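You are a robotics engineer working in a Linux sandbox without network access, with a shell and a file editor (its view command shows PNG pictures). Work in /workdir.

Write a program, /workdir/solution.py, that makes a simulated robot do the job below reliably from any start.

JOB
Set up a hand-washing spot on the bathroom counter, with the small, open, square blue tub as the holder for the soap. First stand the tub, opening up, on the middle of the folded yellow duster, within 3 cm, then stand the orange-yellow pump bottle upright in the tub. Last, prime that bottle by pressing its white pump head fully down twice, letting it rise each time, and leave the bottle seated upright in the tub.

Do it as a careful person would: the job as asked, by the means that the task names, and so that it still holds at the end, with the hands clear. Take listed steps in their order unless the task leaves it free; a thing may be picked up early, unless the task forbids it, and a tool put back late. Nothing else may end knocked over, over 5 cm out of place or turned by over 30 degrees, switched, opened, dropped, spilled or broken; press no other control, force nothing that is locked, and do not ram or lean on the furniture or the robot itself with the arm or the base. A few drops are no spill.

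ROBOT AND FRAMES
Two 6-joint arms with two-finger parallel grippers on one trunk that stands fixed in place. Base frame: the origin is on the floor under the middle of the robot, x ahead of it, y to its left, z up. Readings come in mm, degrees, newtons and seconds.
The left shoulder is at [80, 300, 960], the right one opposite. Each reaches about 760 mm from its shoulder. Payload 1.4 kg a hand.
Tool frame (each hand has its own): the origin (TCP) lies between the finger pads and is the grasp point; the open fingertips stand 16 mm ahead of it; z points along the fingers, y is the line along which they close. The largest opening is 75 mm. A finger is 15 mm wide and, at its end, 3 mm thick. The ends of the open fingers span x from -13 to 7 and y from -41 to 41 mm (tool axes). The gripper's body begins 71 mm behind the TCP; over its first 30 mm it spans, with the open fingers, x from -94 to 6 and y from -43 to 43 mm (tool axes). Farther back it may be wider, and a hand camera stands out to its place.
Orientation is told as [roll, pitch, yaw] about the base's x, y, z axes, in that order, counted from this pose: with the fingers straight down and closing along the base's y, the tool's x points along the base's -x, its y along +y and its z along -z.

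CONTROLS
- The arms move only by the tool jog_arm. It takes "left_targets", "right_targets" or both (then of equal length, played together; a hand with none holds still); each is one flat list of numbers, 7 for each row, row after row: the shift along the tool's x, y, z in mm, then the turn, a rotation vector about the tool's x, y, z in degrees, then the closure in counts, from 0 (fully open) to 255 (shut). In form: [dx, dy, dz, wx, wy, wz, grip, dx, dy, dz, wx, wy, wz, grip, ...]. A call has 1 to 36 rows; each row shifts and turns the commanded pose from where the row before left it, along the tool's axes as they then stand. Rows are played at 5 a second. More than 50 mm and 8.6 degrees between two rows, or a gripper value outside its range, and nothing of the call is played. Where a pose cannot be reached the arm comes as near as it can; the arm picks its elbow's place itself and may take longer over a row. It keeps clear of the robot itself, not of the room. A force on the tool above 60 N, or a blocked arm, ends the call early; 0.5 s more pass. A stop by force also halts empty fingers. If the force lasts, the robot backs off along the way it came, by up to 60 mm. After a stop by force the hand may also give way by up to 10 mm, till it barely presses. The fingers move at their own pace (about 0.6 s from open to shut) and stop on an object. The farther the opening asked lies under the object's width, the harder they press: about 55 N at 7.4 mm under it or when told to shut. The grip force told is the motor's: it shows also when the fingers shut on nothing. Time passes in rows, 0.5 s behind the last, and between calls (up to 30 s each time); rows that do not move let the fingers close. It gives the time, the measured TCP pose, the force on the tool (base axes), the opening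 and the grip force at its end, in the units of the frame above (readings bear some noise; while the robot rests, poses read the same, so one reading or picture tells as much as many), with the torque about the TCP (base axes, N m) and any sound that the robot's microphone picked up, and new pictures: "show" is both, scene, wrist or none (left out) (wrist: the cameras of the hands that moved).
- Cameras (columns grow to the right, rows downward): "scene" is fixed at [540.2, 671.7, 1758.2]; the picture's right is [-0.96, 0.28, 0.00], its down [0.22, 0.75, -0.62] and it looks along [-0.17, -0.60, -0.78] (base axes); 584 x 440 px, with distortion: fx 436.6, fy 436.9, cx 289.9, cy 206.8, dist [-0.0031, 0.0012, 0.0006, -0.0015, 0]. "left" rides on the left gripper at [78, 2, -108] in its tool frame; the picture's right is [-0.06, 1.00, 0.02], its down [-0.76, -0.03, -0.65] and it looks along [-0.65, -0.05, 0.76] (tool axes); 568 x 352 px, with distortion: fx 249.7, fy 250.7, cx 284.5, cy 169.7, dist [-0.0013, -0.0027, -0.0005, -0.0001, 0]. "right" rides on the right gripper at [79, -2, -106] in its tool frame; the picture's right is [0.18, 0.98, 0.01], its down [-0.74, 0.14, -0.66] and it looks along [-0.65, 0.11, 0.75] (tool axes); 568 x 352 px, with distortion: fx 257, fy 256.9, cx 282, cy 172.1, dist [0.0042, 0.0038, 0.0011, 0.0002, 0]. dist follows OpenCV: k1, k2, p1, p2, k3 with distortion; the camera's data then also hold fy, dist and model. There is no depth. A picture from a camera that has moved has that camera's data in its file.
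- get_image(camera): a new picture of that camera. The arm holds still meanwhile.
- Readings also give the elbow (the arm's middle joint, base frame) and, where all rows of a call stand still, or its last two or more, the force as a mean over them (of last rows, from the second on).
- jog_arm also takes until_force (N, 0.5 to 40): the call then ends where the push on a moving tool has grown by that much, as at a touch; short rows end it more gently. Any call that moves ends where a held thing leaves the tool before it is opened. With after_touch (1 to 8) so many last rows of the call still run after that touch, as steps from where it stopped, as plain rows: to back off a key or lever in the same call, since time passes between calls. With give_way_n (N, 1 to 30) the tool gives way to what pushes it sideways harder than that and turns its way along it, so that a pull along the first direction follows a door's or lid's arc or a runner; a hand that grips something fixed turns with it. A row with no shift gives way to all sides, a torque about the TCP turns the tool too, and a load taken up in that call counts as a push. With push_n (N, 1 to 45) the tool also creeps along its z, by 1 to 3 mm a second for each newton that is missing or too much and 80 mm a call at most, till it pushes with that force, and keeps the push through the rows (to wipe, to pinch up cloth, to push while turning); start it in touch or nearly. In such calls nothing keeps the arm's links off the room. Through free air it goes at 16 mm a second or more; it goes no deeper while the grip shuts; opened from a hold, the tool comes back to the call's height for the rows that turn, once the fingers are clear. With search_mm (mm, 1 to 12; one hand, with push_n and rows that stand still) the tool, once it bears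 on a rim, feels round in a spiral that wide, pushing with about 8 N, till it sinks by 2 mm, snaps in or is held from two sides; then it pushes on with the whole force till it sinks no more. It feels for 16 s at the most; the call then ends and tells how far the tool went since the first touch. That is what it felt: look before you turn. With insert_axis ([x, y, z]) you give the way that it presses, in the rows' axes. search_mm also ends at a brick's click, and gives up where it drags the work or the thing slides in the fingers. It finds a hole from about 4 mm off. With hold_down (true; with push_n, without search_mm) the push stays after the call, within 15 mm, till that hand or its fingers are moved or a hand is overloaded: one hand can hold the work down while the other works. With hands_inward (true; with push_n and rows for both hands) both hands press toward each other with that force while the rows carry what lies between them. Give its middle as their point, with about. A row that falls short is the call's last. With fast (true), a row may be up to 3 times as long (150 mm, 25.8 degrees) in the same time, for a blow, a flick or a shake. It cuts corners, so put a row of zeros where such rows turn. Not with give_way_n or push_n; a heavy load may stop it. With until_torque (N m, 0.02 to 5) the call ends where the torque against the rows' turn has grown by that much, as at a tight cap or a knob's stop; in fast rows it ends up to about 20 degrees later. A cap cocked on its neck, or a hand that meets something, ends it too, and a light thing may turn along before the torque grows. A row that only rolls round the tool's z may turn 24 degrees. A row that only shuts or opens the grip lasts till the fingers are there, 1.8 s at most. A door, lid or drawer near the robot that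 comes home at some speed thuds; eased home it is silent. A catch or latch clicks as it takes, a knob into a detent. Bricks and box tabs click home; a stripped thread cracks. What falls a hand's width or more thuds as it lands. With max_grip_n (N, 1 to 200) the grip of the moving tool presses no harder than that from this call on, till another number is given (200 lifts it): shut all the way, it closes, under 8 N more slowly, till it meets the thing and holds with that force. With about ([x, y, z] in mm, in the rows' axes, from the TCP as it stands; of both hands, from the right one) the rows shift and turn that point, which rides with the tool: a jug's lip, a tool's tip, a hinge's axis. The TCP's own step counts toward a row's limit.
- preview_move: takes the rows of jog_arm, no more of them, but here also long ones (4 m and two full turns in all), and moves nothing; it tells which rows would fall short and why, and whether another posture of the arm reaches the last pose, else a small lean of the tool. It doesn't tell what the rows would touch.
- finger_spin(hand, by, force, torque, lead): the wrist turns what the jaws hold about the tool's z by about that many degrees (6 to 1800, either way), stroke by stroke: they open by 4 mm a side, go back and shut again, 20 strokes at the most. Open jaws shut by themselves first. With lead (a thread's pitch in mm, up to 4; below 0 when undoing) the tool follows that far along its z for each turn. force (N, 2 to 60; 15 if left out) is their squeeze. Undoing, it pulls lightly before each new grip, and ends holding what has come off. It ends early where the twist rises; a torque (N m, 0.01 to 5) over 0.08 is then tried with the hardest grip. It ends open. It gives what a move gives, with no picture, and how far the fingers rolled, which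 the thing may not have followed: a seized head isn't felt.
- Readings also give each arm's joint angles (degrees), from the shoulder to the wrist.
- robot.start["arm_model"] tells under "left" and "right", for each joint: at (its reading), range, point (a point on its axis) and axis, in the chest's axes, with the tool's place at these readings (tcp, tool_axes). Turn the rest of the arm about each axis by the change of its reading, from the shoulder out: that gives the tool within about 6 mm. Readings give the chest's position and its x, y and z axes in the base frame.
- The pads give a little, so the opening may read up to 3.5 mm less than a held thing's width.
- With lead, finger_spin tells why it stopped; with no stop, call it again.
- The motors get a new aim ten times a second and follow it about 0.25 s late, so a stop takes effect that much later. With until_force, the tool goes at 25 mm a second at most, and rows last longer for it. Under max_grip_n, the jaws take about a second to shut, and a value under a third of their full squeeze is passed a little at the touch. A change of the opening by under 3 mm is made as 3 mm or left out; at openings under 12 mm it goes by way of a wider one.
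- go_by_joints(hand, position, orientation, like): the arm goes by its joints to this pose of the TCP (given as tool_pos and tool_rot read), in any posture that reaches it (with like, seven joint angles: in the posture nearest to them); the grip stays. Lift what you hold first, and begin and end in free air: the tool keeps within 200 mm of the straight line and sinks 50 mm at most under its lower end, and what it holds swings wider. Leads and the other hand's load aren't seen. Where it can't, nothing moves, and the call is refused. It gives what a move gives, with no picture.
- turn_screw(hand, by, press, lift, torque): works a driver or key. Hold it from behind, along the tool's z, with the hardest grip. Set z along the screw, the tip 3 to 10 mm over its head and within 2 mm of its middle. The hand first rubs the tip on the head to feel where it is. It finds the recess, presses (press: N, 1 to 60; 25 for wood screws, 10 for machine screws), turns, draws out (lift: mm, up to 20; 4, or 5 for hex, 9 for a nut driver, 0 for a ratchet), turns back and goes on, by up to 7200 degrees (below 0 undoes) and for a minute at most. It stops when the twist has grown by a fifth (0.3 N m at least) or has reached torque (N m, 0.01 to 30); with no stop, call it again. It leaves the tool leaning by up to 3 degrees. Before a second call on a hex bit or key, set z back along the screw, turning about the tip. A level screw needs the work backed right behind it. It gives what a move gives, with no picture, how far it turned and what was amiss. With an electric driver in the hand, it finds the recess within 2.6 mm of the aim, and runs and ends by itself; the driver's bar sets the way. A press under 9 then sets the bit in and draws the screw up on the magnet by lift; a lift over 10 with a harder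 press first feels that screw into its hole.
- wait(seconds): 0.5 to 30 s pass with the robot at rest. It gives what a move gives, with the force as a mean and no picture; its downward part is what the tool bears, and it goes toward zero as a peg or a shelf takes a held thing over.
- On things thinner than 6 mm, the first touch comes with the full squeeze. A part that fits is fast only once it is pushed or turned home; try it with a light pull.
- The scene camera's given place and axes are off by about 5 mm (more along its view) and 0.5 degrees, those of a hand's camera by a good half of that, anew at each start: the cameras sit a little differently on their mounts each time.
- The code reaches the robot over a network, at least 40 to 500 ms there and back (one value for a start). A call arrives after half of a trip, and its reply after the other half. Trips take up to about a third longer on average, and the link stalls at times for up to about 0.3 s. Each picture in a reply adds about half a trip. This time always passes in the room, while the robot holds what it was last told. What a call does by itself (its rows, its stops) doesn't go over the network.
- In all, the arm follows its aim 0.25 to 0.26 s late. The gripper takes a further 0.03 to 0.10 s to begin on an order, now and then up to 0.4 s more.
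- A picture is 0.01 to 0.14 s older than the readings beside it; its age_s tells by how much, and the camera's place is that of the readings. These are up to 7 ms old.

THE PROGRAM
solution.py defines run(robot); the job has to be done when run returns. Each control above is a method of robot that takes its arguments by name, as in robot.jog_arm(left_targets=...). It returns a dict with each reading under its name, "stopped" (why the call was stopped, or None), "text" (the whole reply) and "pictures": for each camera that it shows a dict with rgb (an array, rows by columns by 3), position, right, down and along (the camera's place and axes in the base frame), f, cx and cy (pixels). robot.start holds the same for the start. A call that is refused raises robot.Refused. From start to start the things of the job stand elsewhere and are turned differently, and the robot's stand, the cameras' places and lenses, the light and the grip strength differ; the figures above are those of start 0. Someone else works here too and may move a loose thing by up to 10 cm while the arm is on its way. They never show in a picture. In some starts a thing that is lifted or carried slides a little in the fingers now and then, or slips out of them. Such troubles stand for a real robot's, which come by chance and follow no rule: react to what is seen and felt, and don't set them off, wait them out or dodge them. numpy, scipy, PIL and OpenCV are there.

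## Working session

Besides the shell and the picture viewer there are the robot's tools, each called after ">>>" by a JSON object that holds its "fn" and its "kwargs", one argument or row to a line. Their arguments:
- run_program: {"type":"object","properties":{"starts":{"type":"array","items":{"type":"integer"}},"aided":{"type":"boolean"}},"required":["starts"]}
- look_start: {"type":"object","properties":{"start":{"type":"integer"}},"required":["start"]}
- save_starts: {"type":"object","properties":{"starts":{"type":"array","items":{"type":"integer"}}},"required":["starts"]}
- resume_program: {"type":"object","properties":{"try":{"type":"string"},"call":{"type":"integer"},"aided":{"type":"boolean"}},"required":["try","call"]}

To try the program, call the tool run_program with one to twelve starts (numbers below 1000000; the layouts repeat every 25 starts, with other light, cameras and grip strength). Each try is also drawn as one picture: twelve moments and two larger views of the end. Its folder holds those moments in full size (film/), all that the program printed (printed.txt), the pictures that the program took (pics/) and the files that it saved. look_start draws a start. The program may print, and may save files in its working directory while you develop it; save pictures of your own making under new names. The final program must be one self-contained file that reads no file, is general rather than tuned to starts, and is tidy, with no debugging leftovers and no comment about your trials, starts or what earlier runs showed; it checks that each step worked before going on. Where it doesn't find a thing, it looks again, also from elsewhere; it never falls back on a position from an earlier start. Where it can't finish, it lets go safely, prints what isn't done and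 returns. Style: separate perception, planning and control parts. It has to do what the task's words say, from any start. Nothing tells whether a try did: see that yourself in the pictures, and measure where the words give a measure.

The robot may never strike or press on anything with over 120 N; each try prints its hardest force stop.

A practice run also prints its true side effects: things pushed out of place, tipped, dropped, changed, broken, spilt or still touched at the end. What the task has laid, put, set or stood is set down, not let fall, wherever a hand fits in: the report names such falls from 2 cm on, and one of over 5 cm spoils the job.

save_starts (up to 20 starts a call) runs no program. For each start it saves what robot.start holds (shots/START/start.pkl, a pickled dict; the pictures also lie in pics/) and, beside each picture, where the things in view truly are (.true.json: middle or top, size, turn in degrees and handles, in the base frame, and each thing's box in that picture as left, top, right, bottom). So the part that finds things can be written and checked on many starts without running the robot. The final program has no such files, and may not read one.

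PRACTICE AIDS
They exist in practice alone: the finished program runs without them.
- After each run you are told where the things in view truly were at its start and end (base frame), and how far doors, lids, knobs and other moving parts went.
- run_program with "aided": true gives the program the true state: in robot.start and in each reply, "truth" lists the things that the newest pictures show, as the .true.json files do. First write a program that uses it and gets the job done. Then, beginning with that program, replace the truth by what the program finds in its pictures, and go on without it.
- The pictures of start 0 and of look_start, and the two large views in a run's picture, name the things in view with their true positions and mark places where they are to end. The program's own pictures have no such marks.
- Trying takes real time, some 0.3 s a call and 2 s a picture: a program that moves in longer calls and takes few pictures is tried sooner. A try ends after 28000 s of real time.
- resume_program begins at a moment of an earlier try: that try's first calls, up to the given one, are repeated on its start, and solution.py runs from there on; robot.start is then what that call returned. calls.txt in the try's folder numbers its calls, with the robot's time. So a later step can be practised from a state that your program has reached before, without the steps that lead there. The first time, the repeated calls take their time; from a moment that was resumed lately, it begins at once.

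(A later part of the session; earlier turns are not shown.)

View /workdir/v/m.png

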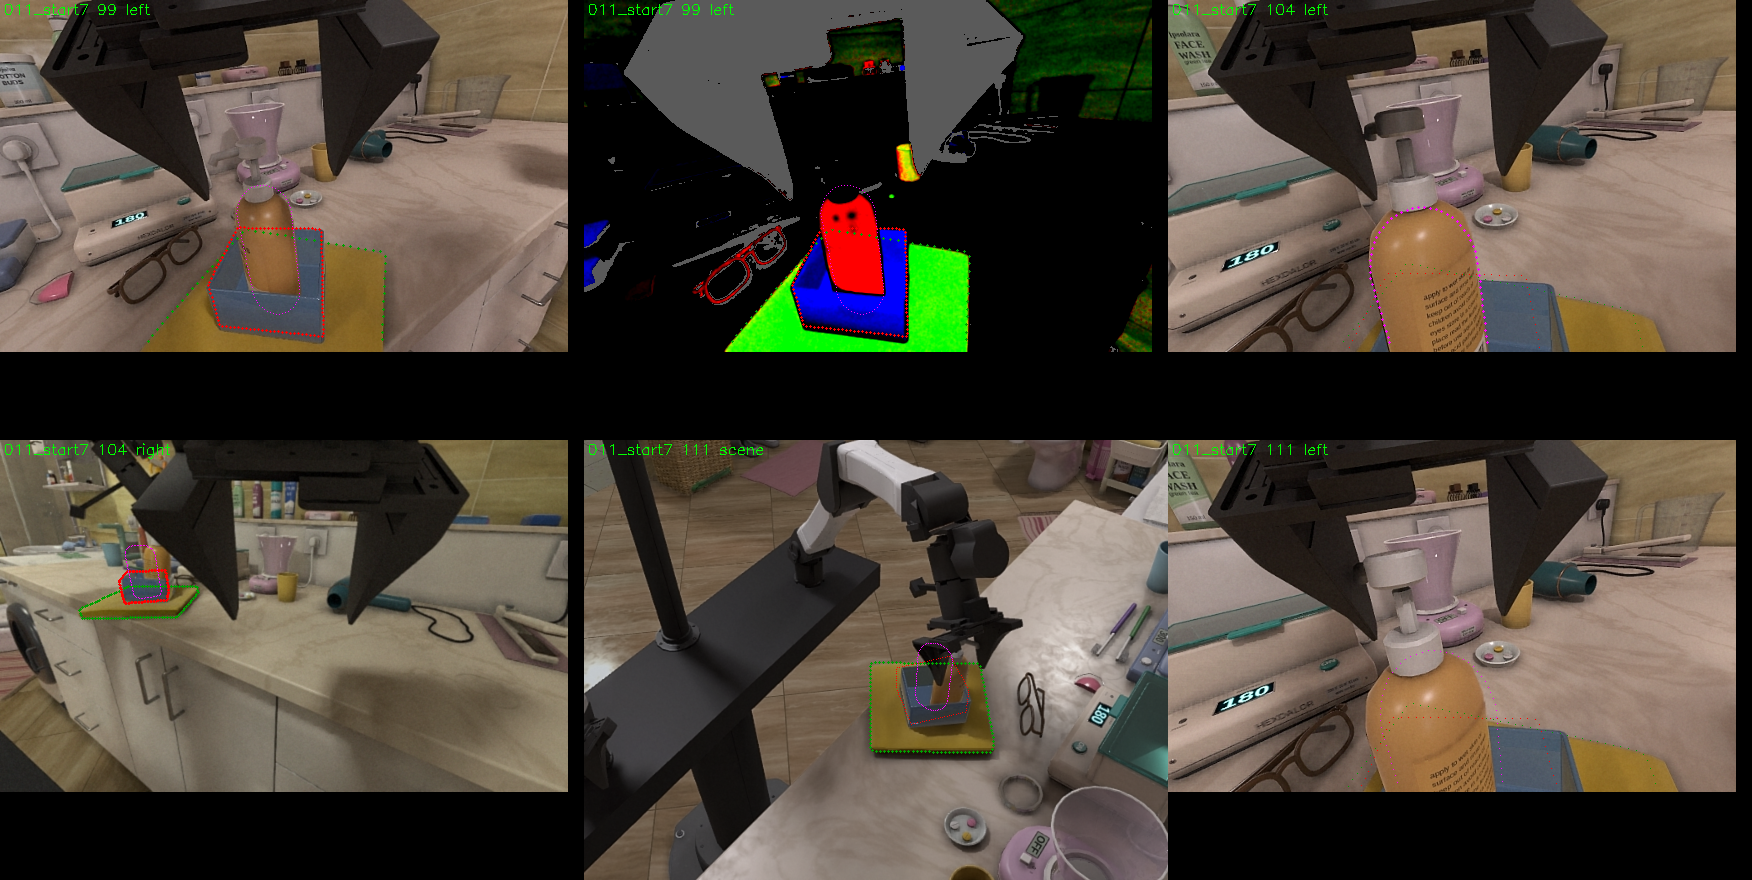

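```bash
cd /workdir/dev && wc -l *.py && cat p0_head.py && cat p1_perception.py
```

```text
    60 base.py
    22 cm.py
    24 col.py
    70 e.py
    21 e1.py
    33 e2.py
    10 ed.py
    19 g1.py
    19 kp.py
    19 mkx.py
    15 mont.py
    29 ov.py
   109 p0_head.py
   521 p1_perception.py
   353 p2_planning.py
   350 p3_control.py
    39 rp.py
    15 st.py
    72 t1.py
     7 t10.py
    43 t2.py
    11 t3.py
    17 t4.py
    25 t5.py
     8 t6.py
    18 t7.py
    19 t8.py
    10 t9.py
    67 tail.py
    20 x1.py
    36 x_tail.py
  2081 total
"""Set up a hand-washing spot: tub on the duster, pump bottle in the tub, pump primed twice.

Lengths are in mm, angles in degrees and forces in N, all in the robot's base frame.
"""
import itertools

import cv2
import numpy as np
from scipy.spatial import cKDTree
from scipy.spatial.transform import Rotation

SIDES = ("left", "right")
UP = np.array([0.0, 0.0, 1.0])
FINGERS_DOWN = np.diag([-1.0, 1.0, -1.0])


class Trouble(Exception):
    """A step did not work."""


def other(side):
    return "right" if side == "left" else "left"


# ======================================================================================
# Geometry
# ======================================================================================

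def turn(vector):
    """Rotation matrix of a rotation vector."""
    return cv2.Rodrigues(np.radians(np.asarray(vector, float)))[0]


def turn_vector(matrix):
    return Rotation.from_matrix(matrix).as_rotvec(degrees=True)


def heading(angle):
    """Level unit vector at this angle from the x axis."""
    return np.array([np.cos(np.radians(angle)), np.sin(np.radians(angle)), 0.0])


def bearing(vector):
    return float(np.degrees(np.arctan2(vector[1], vector[0])))


def level(vector):
    return np.array([vector[0], vector[1], 0.0])


def length(vector):
    return float(np.linalg.norm(vector))


def wrap(angle, period=360.0):
    return (angle + period / 2) % period - period / 2


def ramp(value, low, high):
    return np.clip((value - low) / (high - low), 0, 1)


class Pose:
    """A place and an orientation; `a @ b` chains poses, `pose(points)` maps points."""

    def __init__(self, pos=(0, 0, 0), rot=np.eye(3)):
        self.pos, self.rot = np.array(pos, float), np.array(rot, float)

    def __matmul__(self, other):
        return Pose(self(other.pos), self.rot @ other.rot)

    def __call__(self, points):
        return np.asarray(points, float) @ self.rot.T + self.pos

    def inverse(self):
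        return Pose(-self.rot.T @ self.pos, self.rot.T)

    def shifted(self, shift):
        return Pose(self.pos + shift, self.rot)

    def stepped(self, step):
        """Shifted by step[:3] and turned about its own place by step[3:6], in base axes."""
        return Pose(self.pos + step[:3], turn(step[3:6]) @ self.rot)

    def step_to(self, other):
        return np.r_[other.pos - self.pos, turn_vector(other.rot @ self.rot.T)]

    def lean(self):
        """Angle between the pose's z axis and the vertical."""
        return float(np.degrees(np.arccos(np.clip(self.rot[2, 2], -1, 1))))


def attitude(azimuth, tilt):
    """Tool orientation with the fingers raised from straight down by tilt, toward azimuth."""
    return turn([0, 0, azimuth]) @ turn([0, -tilt, 0]) @ FINGERS_DOWN


def tool_reading(reply, side):
    angles = Rotation.from_euler("xyz", reply[side + "_tool_rot"], degrees=True)
    return Pose(reply[side + "_tool_pos"], angles.as_matrix() @ FINGERS_DOWN)


def carry_over(origin, point):
    """Matrix that tells how a small step of a body about origin moves its pose at point."""
    matrix = np.eye(6)
    matrix[:3, 3:] = np.radians(np.cross(np.eye(3), point - origin).T)
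    return matrix


# ======================================================================================
# Perception
# ======================================================================================

# Nominal shapes; the actual size and proportions are estimated from the pictures.
TUB_HALF, TUB_HEIGHT, TUB_WALL, TUB_FLOOR = 47.3, 55.0, 3.0, 4.0
DUSTER_HALF, DUSTER_HEIGHT = 97.5, 19.0
BOTTLE_RADIUS, BOTTLE_SHOULDER, PUMP_TOP, PUMP_STROKE = 27.5, 121.0, 170.0, 12.0
BOTTLE_PROFILE = ((0, 0.9), (4, 0.97), (10, 1), (102, 1), (108, 0.93), (113, 0.83),
                  (117, 0.68), (BOTTLE_SHOULDER, 0.45))


def slab_points(half, height, chamfer):
    ticks = np.linspace(chamfer - half, half - chamfer, 9)
    return np.array([point for tick in ticks for side in (-half, half) for z in (0, height)
                     for point in ((tick, side, z), (side, tick, z))])


def lathe_points(radius, profile):
    return np.array([radius * share * heading(angle) + z * UP
                     for z, share in profile for angle in range(0, 360, 12)])


def sample(image, pixels):
    pixels = pixels.astype(np.float32)
    return cv2.remap(image, pixels[..., 0], pixels[..., 1], cv2.INTER_LINEAR,
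                     borderMode=cv2.BORDER_REPLICATE)


def inner_depth(mask):
    """Each pixel's distance from the edge of the mask."""
    return cv2.distanceTransform(np.pad(np.uint8(mask), 1), cv2.DIST_L2, 5)[1:-1, 1:-1].copy()


class View:
    """One picture: its lens, and for each thing a map of how well the pixels match its colour."""

    def __init__(self, picture):
        axes = np.array([picture["right"], picture["down"], picture["along"]]).T
        self.told = Pose(picture["position"], Rotation.from_matrix(axes).as_matrix())
        self.pose = self.told
        self.focal = np.array([picture["f"], picture.get("fy", picture["f"])])
        self.centre = np.array([picture["cx"], picture["cy"]])
        self.distortion = picture.get("dist", np.zeros(5))
        self.rgb = np.asarray(picture["rgb"], np.float32)
        self.size = np.array(self.rgb.shape[1::-1])

        logs = np.log(cv2.GaussianBlur(self.rgb, (0, 0), 0.7) + 8)
        red, blue, light = logs[..., 0] - logs[..., 1], logs[..., 2] - logs[..., 1], logs[..., 1]
        plain = (np.abs(red - 0.13) < 0.2) & (np.abs(blue + 0.13) < 0.2)
        plain |= not plain.any()
        plain &= light >= np.percentile(light[plain], 60)
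        red, blue, light = (c - np.median(c[plain]) for c in (red, blue, light))
        hue = np.degrees(np.arctan2(red, -blue))
        self.hue, self.tint, self.light = hue, np.hypot(red, blue), light
        self.colour = {
            "tub": ramp(blue - red, 0.2, 0.5) * ramp(-red, 0.06, 0.16) * ramp(blue + red, -0.25, -0.12),
            "bottle": ramp(red - blue, 0.2, 0.55) * ramp(hue, 8, 15),
            "duster": ramp(-blue, 0.15, 0.5) * ramp(hue, 22, 15),
        }
        grey = ramp(np.hypot(red + 0.07, blue - 0.1), 0.3, 0.2) * ramp(self.colour["tub"], 0.7, 0.4)
        self.gripper = grey * ramp(-light, 0.55, 0.8)
        self.white = grey * ramp(blue - red + 0.2 * np.maximum(light, 0), 0.03, 0.09)

    def project(self, points):
        local = self.pose.inverse()(points)
        x, y = (local[:, :2] / np.maximum(local[:, 2:], 1.0)).T
        k1, k2, p1, p2, k3 = self.distortion
        r2 = np.minimum(x * x + y * y, 3.0)
        gain = 1 + r2 * (k1 + r2 * (k2 + r2 * k3)) + np.clip(2 * (p1 * y + p2 * x), -0.05, 0.05)
        return np.c_[x * gain + p2 * r2, y * gain + p1 * r2] * self.focal + self.centre

    def inside(self, pixels, border=4):
        return np.all((pixels > border) & (pixels < self.size - 1 - border), axis=-1)

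    def silhouette(self, points):
        """Those points, in order, that form the outline of their convex hull."""
        local = self.pose.inverse()(points)
        ahead = local[:, 2] > 20
        if ahead.sum() < 4:
            return points[:0]
        flat = (local[ahead, :2] / local[ahead, 2:]).astype(np.float32)
        return points[ahead][cv2.convexHull(flat, returnPoints=False).ravel()]

    def cover(self, points, grow=0):
        """Mask of the pixels that a convex body covers."""
        mask = np.zeros(self.rgb.shape[:2], np.float32)
        corners = self.silhouette(points)
        if len(corners):
            polygon = np.int32(np.clip(self.project(corners), -1e4, 1e4).round())
            cv2.fillPoly(mask, [polygon], 1)
            cv2.polylines(mask, [polygon], True, 1, 2 * grow + 1)
        return mask

    def prominence(self, thing):
        """How many pixels of the thing's colour lie where it is expected."""
        return (self.cover(thing.body()) * self.colour[thing.name]).sum() if thing.found else 0

    def outline(self, points, count=100):
        """Evenly spread points of a convex body's outline, with their pixels and outward normals."""
        corners = self.silhouette(points)
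        if len(corners) < 3:
            return points[:0], np.zeros((0, 2)), np.zeros((0, 2))
        loop = np.r_[corners, corners[:1]]
        local = self.pose.inverse()(loop)
        way = np.r_[0, np.cumsum(np.linalg.norm(np.diff(local[:, :2] / local[:, 2:], axis=0), axis=1))]
        weighted = np.c_[loop, np.ones(len(loop))] / local[:, 2:]

        def at(places):
            mixed = np.stack([np.interp(places, way, column) for column in weighted.T], axis=1)
            return mixed[:, :3] / mixed[:, 3:]

        spacing = min(way[-1] / count, 0.03)
        places = np.arange(spacing / 2, way[-1] - 1e-4, spacing)
        spots = at(places)
        pixels = self.project(spots)
        tangent = self.project(at(places + 1e-4)) - pixels
        normals = tangent[:, ::-1] * [1, -1] / (np.linalg.norm(tangent, axis=1, keepdims=True) + 1e-12)
        keep = self.inside(pixels)
        return spots[keep], pixels[keep], normals[keep]

    def find_edges(self, name, pixels, normals, reach):
        """Along each normal, the place where the thing's colour ends, and whether there is one."""
        offsets = np.arange(-reach - 4, reach + 5)
        profile = sample(self.colour[name], pixels[:, None] + normals[:, None] * offsets[:, None])
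        drop = cv2.filter2D(profile, -1, np.array([[1, 1, 1, 1, 0, -1, -1, -1, -1]]) / 4)[:, 4:-4]
        offsets = offsets[4:-4]
        best = np.argmax(drop - 0.1 * np.abs(offsets) / reach, axis=1)
        edges = pixels + normals * offsets[best][:, None]

        colours = sample(self.rgb, edges[:, None] + normals[:, None] * np.arange(-3, 3.1, 0.5)[:, None])
        outer = colours[:, -2:].mean(1)
        contrast = colours[:, :2].mean(1) - outer
        share = np.einsum("ijk,ik->ij", colours - outer[:, None], contrast)
        share = np.clip(share / (contrast ** 2 + 1).sum(1, keepdims=True), 0, 1)
        edges = edges + normals * 6.5 * (share.mean(1, keepdims=True) - 0.45)
        return edges, (drop[np.arange(len(best)), best] > 0.3) & self.inside(edges)

    def patches(self, name):
        """Middles and radii of the largest discs that fit into a thing's colour."""
        mask = cv2.morphologyEx(np.uint8(self.colour[name] > 0.5), cv2.MORPH_CLOSE, np.ones((5, 5), np.uint8))
        depth = inner_depth(mask)
        for _ in range(14):
            _, radius, _, middle = cv2.minMaxLoc(depth)
            if radius < 3:
                return
            yield np.array(middle), radius
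            cv2.circle(depth, middle, int(1.3 * radius), 0, -1)

    def fingertip(self, guess, span=24):
        """Pixel of the dark fingertip that points up the picture near guess, or None."""
        corner = np.int32(guess.round()) - span
        if not self.inside(guess, span + 1):
            return None
        patch = self.rgb[corner[1]:corner[1] + 2 * span, corner[0]:corner[0] + 2 * span].mean(2)
        patch = cv2.resize(patch, None, fx=4, fy=4, interpolation=cv2.INTER_CUBIC)
        mask = np.uint8(patch < np.mean(np.percentile(patch, (8, 55))))
        mask = cv2.morphologyEx(mask, cv2.MORPH_OPEN, cv2.getStructuringElement(cv2.MORPH_ELLIPSE, (17, 17)))
        count, labels, stats, _ = cv2.connectedComponentsWithStats(mask)
        if count < 2:
            return None
        rows, columns = np.nonzero(labels == 1 + np.argmax(stats[1:, cv2.CC_STAT_AREA]))
        tip = corner + (np.array([columns[rows < rows.min() + 8].mean(), rows.min()]) - 1.5) / 4
        return tip if length(tip - guess) < 0.8 * span else None


def mount_error(view, mount, opening):
    """How far a hand camera sits from its told mount, judged by the fingertips, or None."""
    view.pose = mount
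    tips = np.array([[6.5, sign * (opening / 2 + 1.5), 16.0] for sign in (-1, 1)])
    expected = view.project(tips)
    found = [view.fingertip(pixel) for pixel in expected]
    if any(tip is None for tip in found):
        return None
    slope = np.array([(view.project(tips - axis) - expected).ravel() for axis in np.eye(3)]).T
    miss = (np.array(found) - expected).ravel()
    shift = np.linalg.solve(slope.T @ slope + 0.05 * np.eye(3), slope.T @ miss)
    return shift if length(slope @ shift - miss) < 2 and length(shift) < 14 else None


class Thing:
    """A convex body. Its pose is that of the middle of its foot; stretch is in percent
    (overall size, and the two ways in which its plan can be oblong)."""

    def __init__(self, name, points, stretch_spread, yaw_spread):
        self.name, self.points = name, points
        self.stretch_spread, self.yaw_spread = np.array(stretch_spread), yaw_spread
        self.pose, self.stretch = Pose(), np.zeros(3)
        self.found = False
        self.seen_by = set()
        self.holder = self.in_hand = None

    def matrix(self, step):
        size, along, across = (self.stretch + step[6:]) / 100
        shape = (1 + size) * np.array([[1 + along, across, 0], [across, 1 - along, 0], [0, 0, 1]])
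        return turn(step[3:6]) @ self.pose.rot @ shape

    def body(self, step=np.zeros(9), points=None):
        """Points of the nominal shape in the base frame, after a step of pose and stretch."""
        points = self.points if points is None else np.asarray(points, float)
        return points @ self.matrix(step).T + self.pose.pos + step[:3]

    def plain(self, step, spots):
        """Which of these spots on the body are sure to show the thing's colour."""
        return np.ones(len(spots), bool)

    def likeness(self, view, step):
        """From 0 to 1: how well the picture agrees in more than outline and colour."""
        return 1.0

    def nominal(self, step, spots):
        return np.linalg.solve(self.matrix(step), (spots - self.pose.pos - step[:3]).T).T

    def pixel_slopes(self, view, step, spots):
        """How the pixels of these spots on the body move with each entry of the step."""
        local = self.nominal(step, spots)
        moved = np.concatenate([self.body(step + 0.01 * axis, local) for axis in np.eye(9)])
        return (view.project(moved).reshape(9, -1, 2) - view.project(spots)) / 0.01


class Bottle(Thing):
    """The body has a white label low down and a white collar and pump on top."""

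    def plain(self, step, spots):
        height = self.nominal(step, spots)[:, 2]
        return (height > 36) & (height < 114)

    def likeness(self, view, step):
        def along_axis(image, heights, unseen_value):
            pixels = view.project(self.body(step, np.outer(heights, UP)))[None]
< truncated lines 373-376 >
... 161, 165, 168), 0.5)
        orange = along_axis(ramp(view.hue, 6, 20), range(60, 105, 3), 0.8)
        foot = along_axis(np.maximum.reduce([view.white, view.colour["bottle"], view.colour["tub"]]),
                          range(0, 40, 4), 0.8)
        return float((0.3 + 0.7 * top) * orange * (0.3 + 0.7 * foot))


class Sighting:
    """The fit of a thing's outline to one picture, begun at a step from its expected state."""

    def __init__(self, view, thing, hidden, prior, step, reaches):
        self.step, self.share, self.matches, self.likeness = step, 0.0, 0, 0.0
        for reach in reaches:
            spots, pixels, normals = view.outline(thing.body(self.step))
            if len(spots) < 15:
                return
            edges, good = view.find_edges(thing.name, pixels, normals, reach)
            beside = normals[:, None] * np.array([-1, 2, 4])[:, None]
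            plain = thing.plain(self.step, spots)
            good &= (sample(hidden, edges[:, None] + beside).max(1) < 0.4) & (plain | (reach <= 5))
            if good.sum() < 12:
                return
            miss = ((edges - pixels) * normals).sum(1)[good]
            slopes = np.einsum("kij,ij->ik", thing.pixel_slopes(view, self.step, spots[good]), normals[good])
            blur = max(0.8, reach / 4)
            weights = 0.25 / blur ** 2 / (1 + (miss / blur) ** 2)
            self.information = slopes.T * weights @ slopes
            self.pull = self.information @ self.step + slopes.T * weights @ miss
            self.step = np.linalg.solve(self.information + prior, self.pull)
        in_sight = good | (plain & (sample(hidden, pixels[:, None] + beside).max(1) < 0.4))
        self.edges = edges[good]
        self.matches = int((np.abs(miss) < 1.5).sum())
        area = view.cover(thing.body(self.step)) * (hidden < 0.4)
        filled = (area * (view.colour[thing.name] > 0.3)).sum() / (area.sum() + 1)
        self.share = min(self.matches / in_sight.sum(), 1.6 * filled)
        self.likeness = thing.likeness(view, self.step)

    def merit(self):
        return np.sqrt(self.matches) * self.share * (0.1 + self.likeness)

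    def convincing(self):
        return self.matches >= 22 and self.share >= 0.5


class Clutter:
    """A height map of whatever else stands on the counter, carved down by every view."""

    CELL = 8.0

    def __init__(self):
        x, y = np.meshgrid(np.arange(420, 820, self.CELL), np.arange(-560, 560, self.CELL))
        self.ground = np.stack([x, y, 0 * x], axis=-1)
        self.height = np.full(x.shape, np.inf)
        self.tree = None

    def carve(self, view, counter, things):
        known = np.maximum.reduce([view.gripper] + [view.cover(thing.body(), 3) for thing in things])
        occupied = np.maximum(ramp(view.tint, 0.1, 0.18), known)
        heights = np.arange(4, 130, self.CELL)
        points = (self.ground.reshape(-1, 1, 3) + np.outer(counter + heights, UP)).reshape(-1, 3)
        pixels = view.project(points).reshape(-1, len(heights), 2)
        solid = (sample(occupied, pixels) > 0.5) | ~view.inside(pixels)
        height = np.cumprod(solid, axis=1).sum(1) * self.CELL
        ahead = view.pose.inverse()(points[::len(heights)])[:, 2] > 20
        seen = ahead & view.inside(pixels[:, 0]) & (sample(known, pixels[:, :1])[:, 0] < 0.3)
        self.height = np.minimum(self.height, np.where(seen, height, np.inf).reshape(self.height.shape))
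        self.tree = None

    def distance(self, points, counter):
        if self.tree is None:
            height = np.float32(np.where(np.isfinite(self.height), self.height, 0))
            height = cv2.morphologyEx(height, cv2.MORPH_OPEN, cv2.getStructuringElement(cv2.MORPH_CROSS, (3, 3)))
            layers = [self.ground[height > z] + z * UP for z in np.arange(4, 130, self.CELL)]
            self.tree = cKDTree(np.concatenate(layers + [-1e4 * UP[None]]))
        return self.tree.query(points - counter * UP, distance_upper_bound=90)[0] - self.CELL / 2


class World:
    """A Kalman filter over the counter's height, the things, and the errors of the scene
    camera's and the hands' told poses. Estimating them together keeps each hand accurate
    relative to what its own camera sees."""

    HAND_DRIFT = np.array([3.5, 3.5, 3.5, 0.7, 0.7, 0.7])

    def __init__(self, start):
        self.tub = Thing("tub", slab_points(TUB_HALF, TUB_HEIGHT, 0.5), (1.5, 5, 0.05), 30)
        self.bottle = Bottle("bottle", lathe_points(BOTTLE_RADIUS, BOTTLE_PROFILE), (1.5, 6, 6), 0.1)
        self.duster = Thing("duster", slab_points(DUSTER_HALF, DUSTER_HEIGHT, 4), (2, 1.5, 0.5), 30)
        self.things = (self.duster, self.tub, self.bottle)
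        spreads = {"counter": [40], "scene": [5, 5, 10, 0.5, 0.5, 0.5]}
        spreads.update({side: [6, 6, 6, 3, 3, 3] for side in SIDES})
        spreads.update({thing.name: [0] * 6 + list(thing.stretch_spread) for thing in self.things})
        ends = np.cumsum([len(spread) for spread in spreads.values()])
        self.index = {name: np.arange(end - len(spreads[name]), end) for name, end in zip(spreads, ends)}
        self.covariance = np.diag(np.concatenate(list(spreads.values())) ** 2.0)

        self.told = {side: tool_reading(start, side) for side in SIDES}
        self.error = {name: Pose() for name in ("scene",) + SIDES}
        self.mount = {"scene": Pose()}
        self.mount_errors = {side: [] for side in SIDES}
        self.opening = {side: start[side + "_width"] for side in SIDES}
        for side in SIDES:
            self.true_up_mount(side, View(start["pictures"][side]))
        self.views = {}
        self.clutter = Clutter()
        self.counter = start["chest position"][2] - 80.0
        for thing in self.things:
            thing.pose = Pose([500, 0, self.counter])
            self.rest(thing, 0, 300)
            self.loosen(thing.name, self.upset(thing))

    def tool(self, side):
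        """Where the hand truly is."""
        return self.told[side] @ self.error[side]

    def true_up_mount(self, side, view):
        mount, errors = self.told[side].inverse() @ view.told, self.mount_errors[side]
        if len(errors) < 5 and self.opening[side] > 70:
            error = mount_error(view, mount, self.opening[side])
            errors += [] if error is None else [error]
        self.mount[side] = mount.shifted(np.median(errors, axis=0)) if errors else mount

    def tie(self, thing, rows, spread):
        """Make the uncertainty of a thing's pose that of rows @ state, plus its own spread."""
        index = self.index[thing.name][:6]
        change = np.eye(len(self.covariance))
        change[index] = rows
        self.covariance = change @ self.covariance @ change.T
        self.covariance[index, index] += np.square(spread)

    def rest(self, thing, height, spread):
        """The thing stands upright, this high above the counter and within spread of its place."""
        thing.holder = None
        thing.pose = Pose(level(thing.pose.pos) + (self.counter + height) * UP,
                          turn([0, 0, bearing(thing.pose.rot[:, 0])]))
        rows = np.zeros((6, len(self.covariance)))
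        rows[[0, 1, 5], self.index[thing.name][[0, 1, 5]]] = 1
        rows[2, self.index["counter"]] = 1
        sink, lean = (2.5, 1.5) if height else (0.5, 0.2)
        self.tie(thing, rows, [spread, spread, sink, lean, lean, 0.1 * thing.yaw_spread])

    def hold(self, thing, side):
        thing.holder, thing.in_hand = side, self.tool(side).inverse() @ thing.pose

    def upset(self, thing):
        """Spread by which a thing may have been moved, or have slid in the hand, unnoticed."""
        if thing.holder:
            return [10, 10, 10, 10, 10, 0.1 * thing.yaw_spread]
        return [60, 60, 0, 0, 0, thing.yaw_spread, 0, *thing.stretch_spread[1:]]

    def doubt(self, name, spread):
        """The covariance that this spread in the first entries of a part of the state adds."""
        variances = np.zeros(len(self.covariance))
        variances[self.index[name][:len(spread)]] = np.square(spread)
        return np.diag(variances)

    def loosen(self, name, spread):
        self.covariance = self.covariance + self.doubt(name, spread)

    def strain(self, side):
        """A changing push bends the arm and sinks what it pushes on into the duster."""
        self.loosen(side, 1.5 * self.HAND_DRIFT)

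    def frame_rows(self, name, point):
        """How the state's errors move something at point that rides on a hand or the scene camera."""
        rows = np.zeros((6, len(self.covariance)))
        rows[:, self.index[name]] = (carry_over(self.tool(name).pos, point)
                                     @ np.kron(np.eye(2), self.told[name].rot))
        return rows

    def follow(self, reply):
        """Take in the hands' readings; their errors drift as the posture changes."""
        for side in SIDES:
            told = tool_reading(reply, side)
            step = self.told[side].step_to(told)
            way = (length(step[:3]) + 3 * length(step[3:])) / 100
            self.loosen(side, np.sqrt(way) * self.HAND_DRIFT)
            self.told[side], self.opening[side] = told, reply[side + "_width"]
        for thing in self.things:
            if thing.holder:
                thing.pose = self.tool(thing.holder) @ thing.in_hand
                self.tie(thing, self.frame_rows(thing.holder, thing.pose.pos),
                         [2, 2, 2, 1.5, 1.5, 0.05 * thing.yaw_spread])

    def observe(self, pictures, wanted=None):
        """Take in pictures of one moment, the scene camera's first, for one thing or all."""
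        for thing in self.things:
            thing.seen_by = set()
            self.loosen(thing.name, [0.7, 0.7, 0, 0, 0, 0.01 * thing.yaw_spread])
        for name in ("scene",) + SIDES:
            if name not in pictures:
                continue
            view = self.views[name] = View(pictures[name])
            if name == "scene":
                self.told[name] = view.told
            else:
                self.true_up_mount(name, view)
            view.pose = self.tool(name) @ self.mount[name]
            for thing in [wanted] if wanted else sorted(self.things, key=view.prominence, reverse=True):
                if self.locate(thing, name, view):
                    thing.found = True
                    thing.seen_by.add(name)
                    view.pose = self.tool(name) @ self.mount[name]
        for thing in self.things:
            if thing.holder:
                self.hold(thing, thing.holder)

    def map_clutter(self):
        """Draw the clutter map afresh from each camera's newest picture."""
        self.clutter = Clutter()
        for view in self.views.values():
            self.clutter.carve(view, self.counter, [thing for thing in self.things if thing.found])

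    def hidden(self, thing, view):
        """Where the thing's outline may be covered by a gripper or another thing."""
        mask = view.gripper
        away = heading(bearing(thing.pose.pos - view.pose.pos))
        farthest = 0 if thing is self.bottle else ((thing.body() - thing.pose.pos) @ away).max()
        for rival in (self.tub, self.bottle):
            if rival is not thing and rival.found:
                nearer = rival.body()[(rival.body() - thing.pose.pos) @ away < farthest]
                mask = np.maximum(mask, view.cover(nearer, 2) * (view.colour[thing.name] < 0.5))
        return mask

    def seeds(self, thing, view, spread):
        """Steps that would put the thing on a patch of its colour, somewhere within reach."""
        middle = thing.points.mean(0, keepdims=True)
        for pixel, radius in view.patches(thing.name):
            step = np.zeros(9)
            for _ in range(4):
                spot = thing.body(step, middle)
                slopes = thing.pixel_slopes(view, step, spot)[:, 0].T
                gain = spread @ slopes.T @ np.linalg.inv(slopes @ spread @ slopes.T + 25 * np.eye(2))
                step = gain @ (pixel - view.project(spot)[0] + slopes @ step)
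            x, y, _ = thing.pose.pos + step[:3]
            if step @ np.linalg.solve(spread, step) > 25 or not (250 < x < 760 and abs(y) < 560):
                continue
            if 0.4 < radius / (inner_depth(view.cover(thing.body(step))).max() + 0.1) < 1.7:
                for yaw in (0, 30, -30) if thing.yaw_spread > 1 and not thing.holder else (0,):
                    yield step + yaw * np.eye(9)[5]

    def locate(self, thing, camera, view):
        """Find the thing in the view and correct the state by it; tells whether it was seen.
        A surprise is put down to the thing, or, if another camera has just seen it, to this camera."""
        rows = np.zeros((9, len(self.covariance)))
        rows[:, self.index[thing.name]] = np.eye(9)
        rows[:6] -= self.frame_rows(camera, thing.pose.pos)
        model_error = np.diag(np.square([0.6, 0.6, 0.6, 0.4, 0.4, 0.4, 0.5, 0.7, 0.7]))
        tight = rows @ self.covariance @ rows.T + model_error
        confirmed = thing.seen_by and not thing.holder
        surprise = (camera, 3 * self.HAND_DRIFT) if confirmed else (thing.name, self.upset(thing))
        loose = tight + rows @ self.doubt(*surprise) @ rows.T
        hidden = self.hidden(thing, view)

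        def fit(spread, step, reaches):
            return Sighting(view, thing, hidden, np.linalg.inv(spread), step, reaches)

        def evidence(spread):
            return best.pull @ np.linalg.solve(best.information + np.linalg.inv(spread), best.pull)

        wide = (12, 12, 8, 5, 3, 3) if camera == "scene" else (30, 20, 12, 8, 5, 3, 3)
        fits = [fit(tight, np.zeros(9), reaches) for reaches in (wide, wide[-3:])] if thing.found else []
        if not any(found.convincing() and found.share > 0.75 for found in fits):
            far = [fit(loose, step, wide) for step in self.seeds(thing, view, loose)]
            fits += [found for found in far if found.matches >= 40 and found.likeness > 0.4]
        best = max(fits, key=Sighting.merit, default=None)
        if best is None or not best.convincing():
            return False
        spread = tight
        if evidence(loose) - evidence(tight) > 16:
            self.loosen(*surprise)
            spread = loose
        remaining = np.linalg.inv(best.information + np.linalg.inv(spread))
        gain = np.linalg.solve(spread, rows @ self.covariance).T
        self.covariance = self.covariance - gain @ (spread - remaining) @ gain.T
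        self.correct(gain @ remaining @ best.pull)
        return True

    def correct(self, change):
        self.covariance = (self.covariance + self.covariance.T) / 2
        self.counter += change[self.index["counter"]].item()
        for name, error in self.error.items():
            self.error[name] = error.stepped(change[self.index[name]])
        for thing in self.things:
            step = change[self.index[thing.name]]
            thing.pose, thing.stretch = thing.pose.stepped(step), thing.stretch + step[6:]
```

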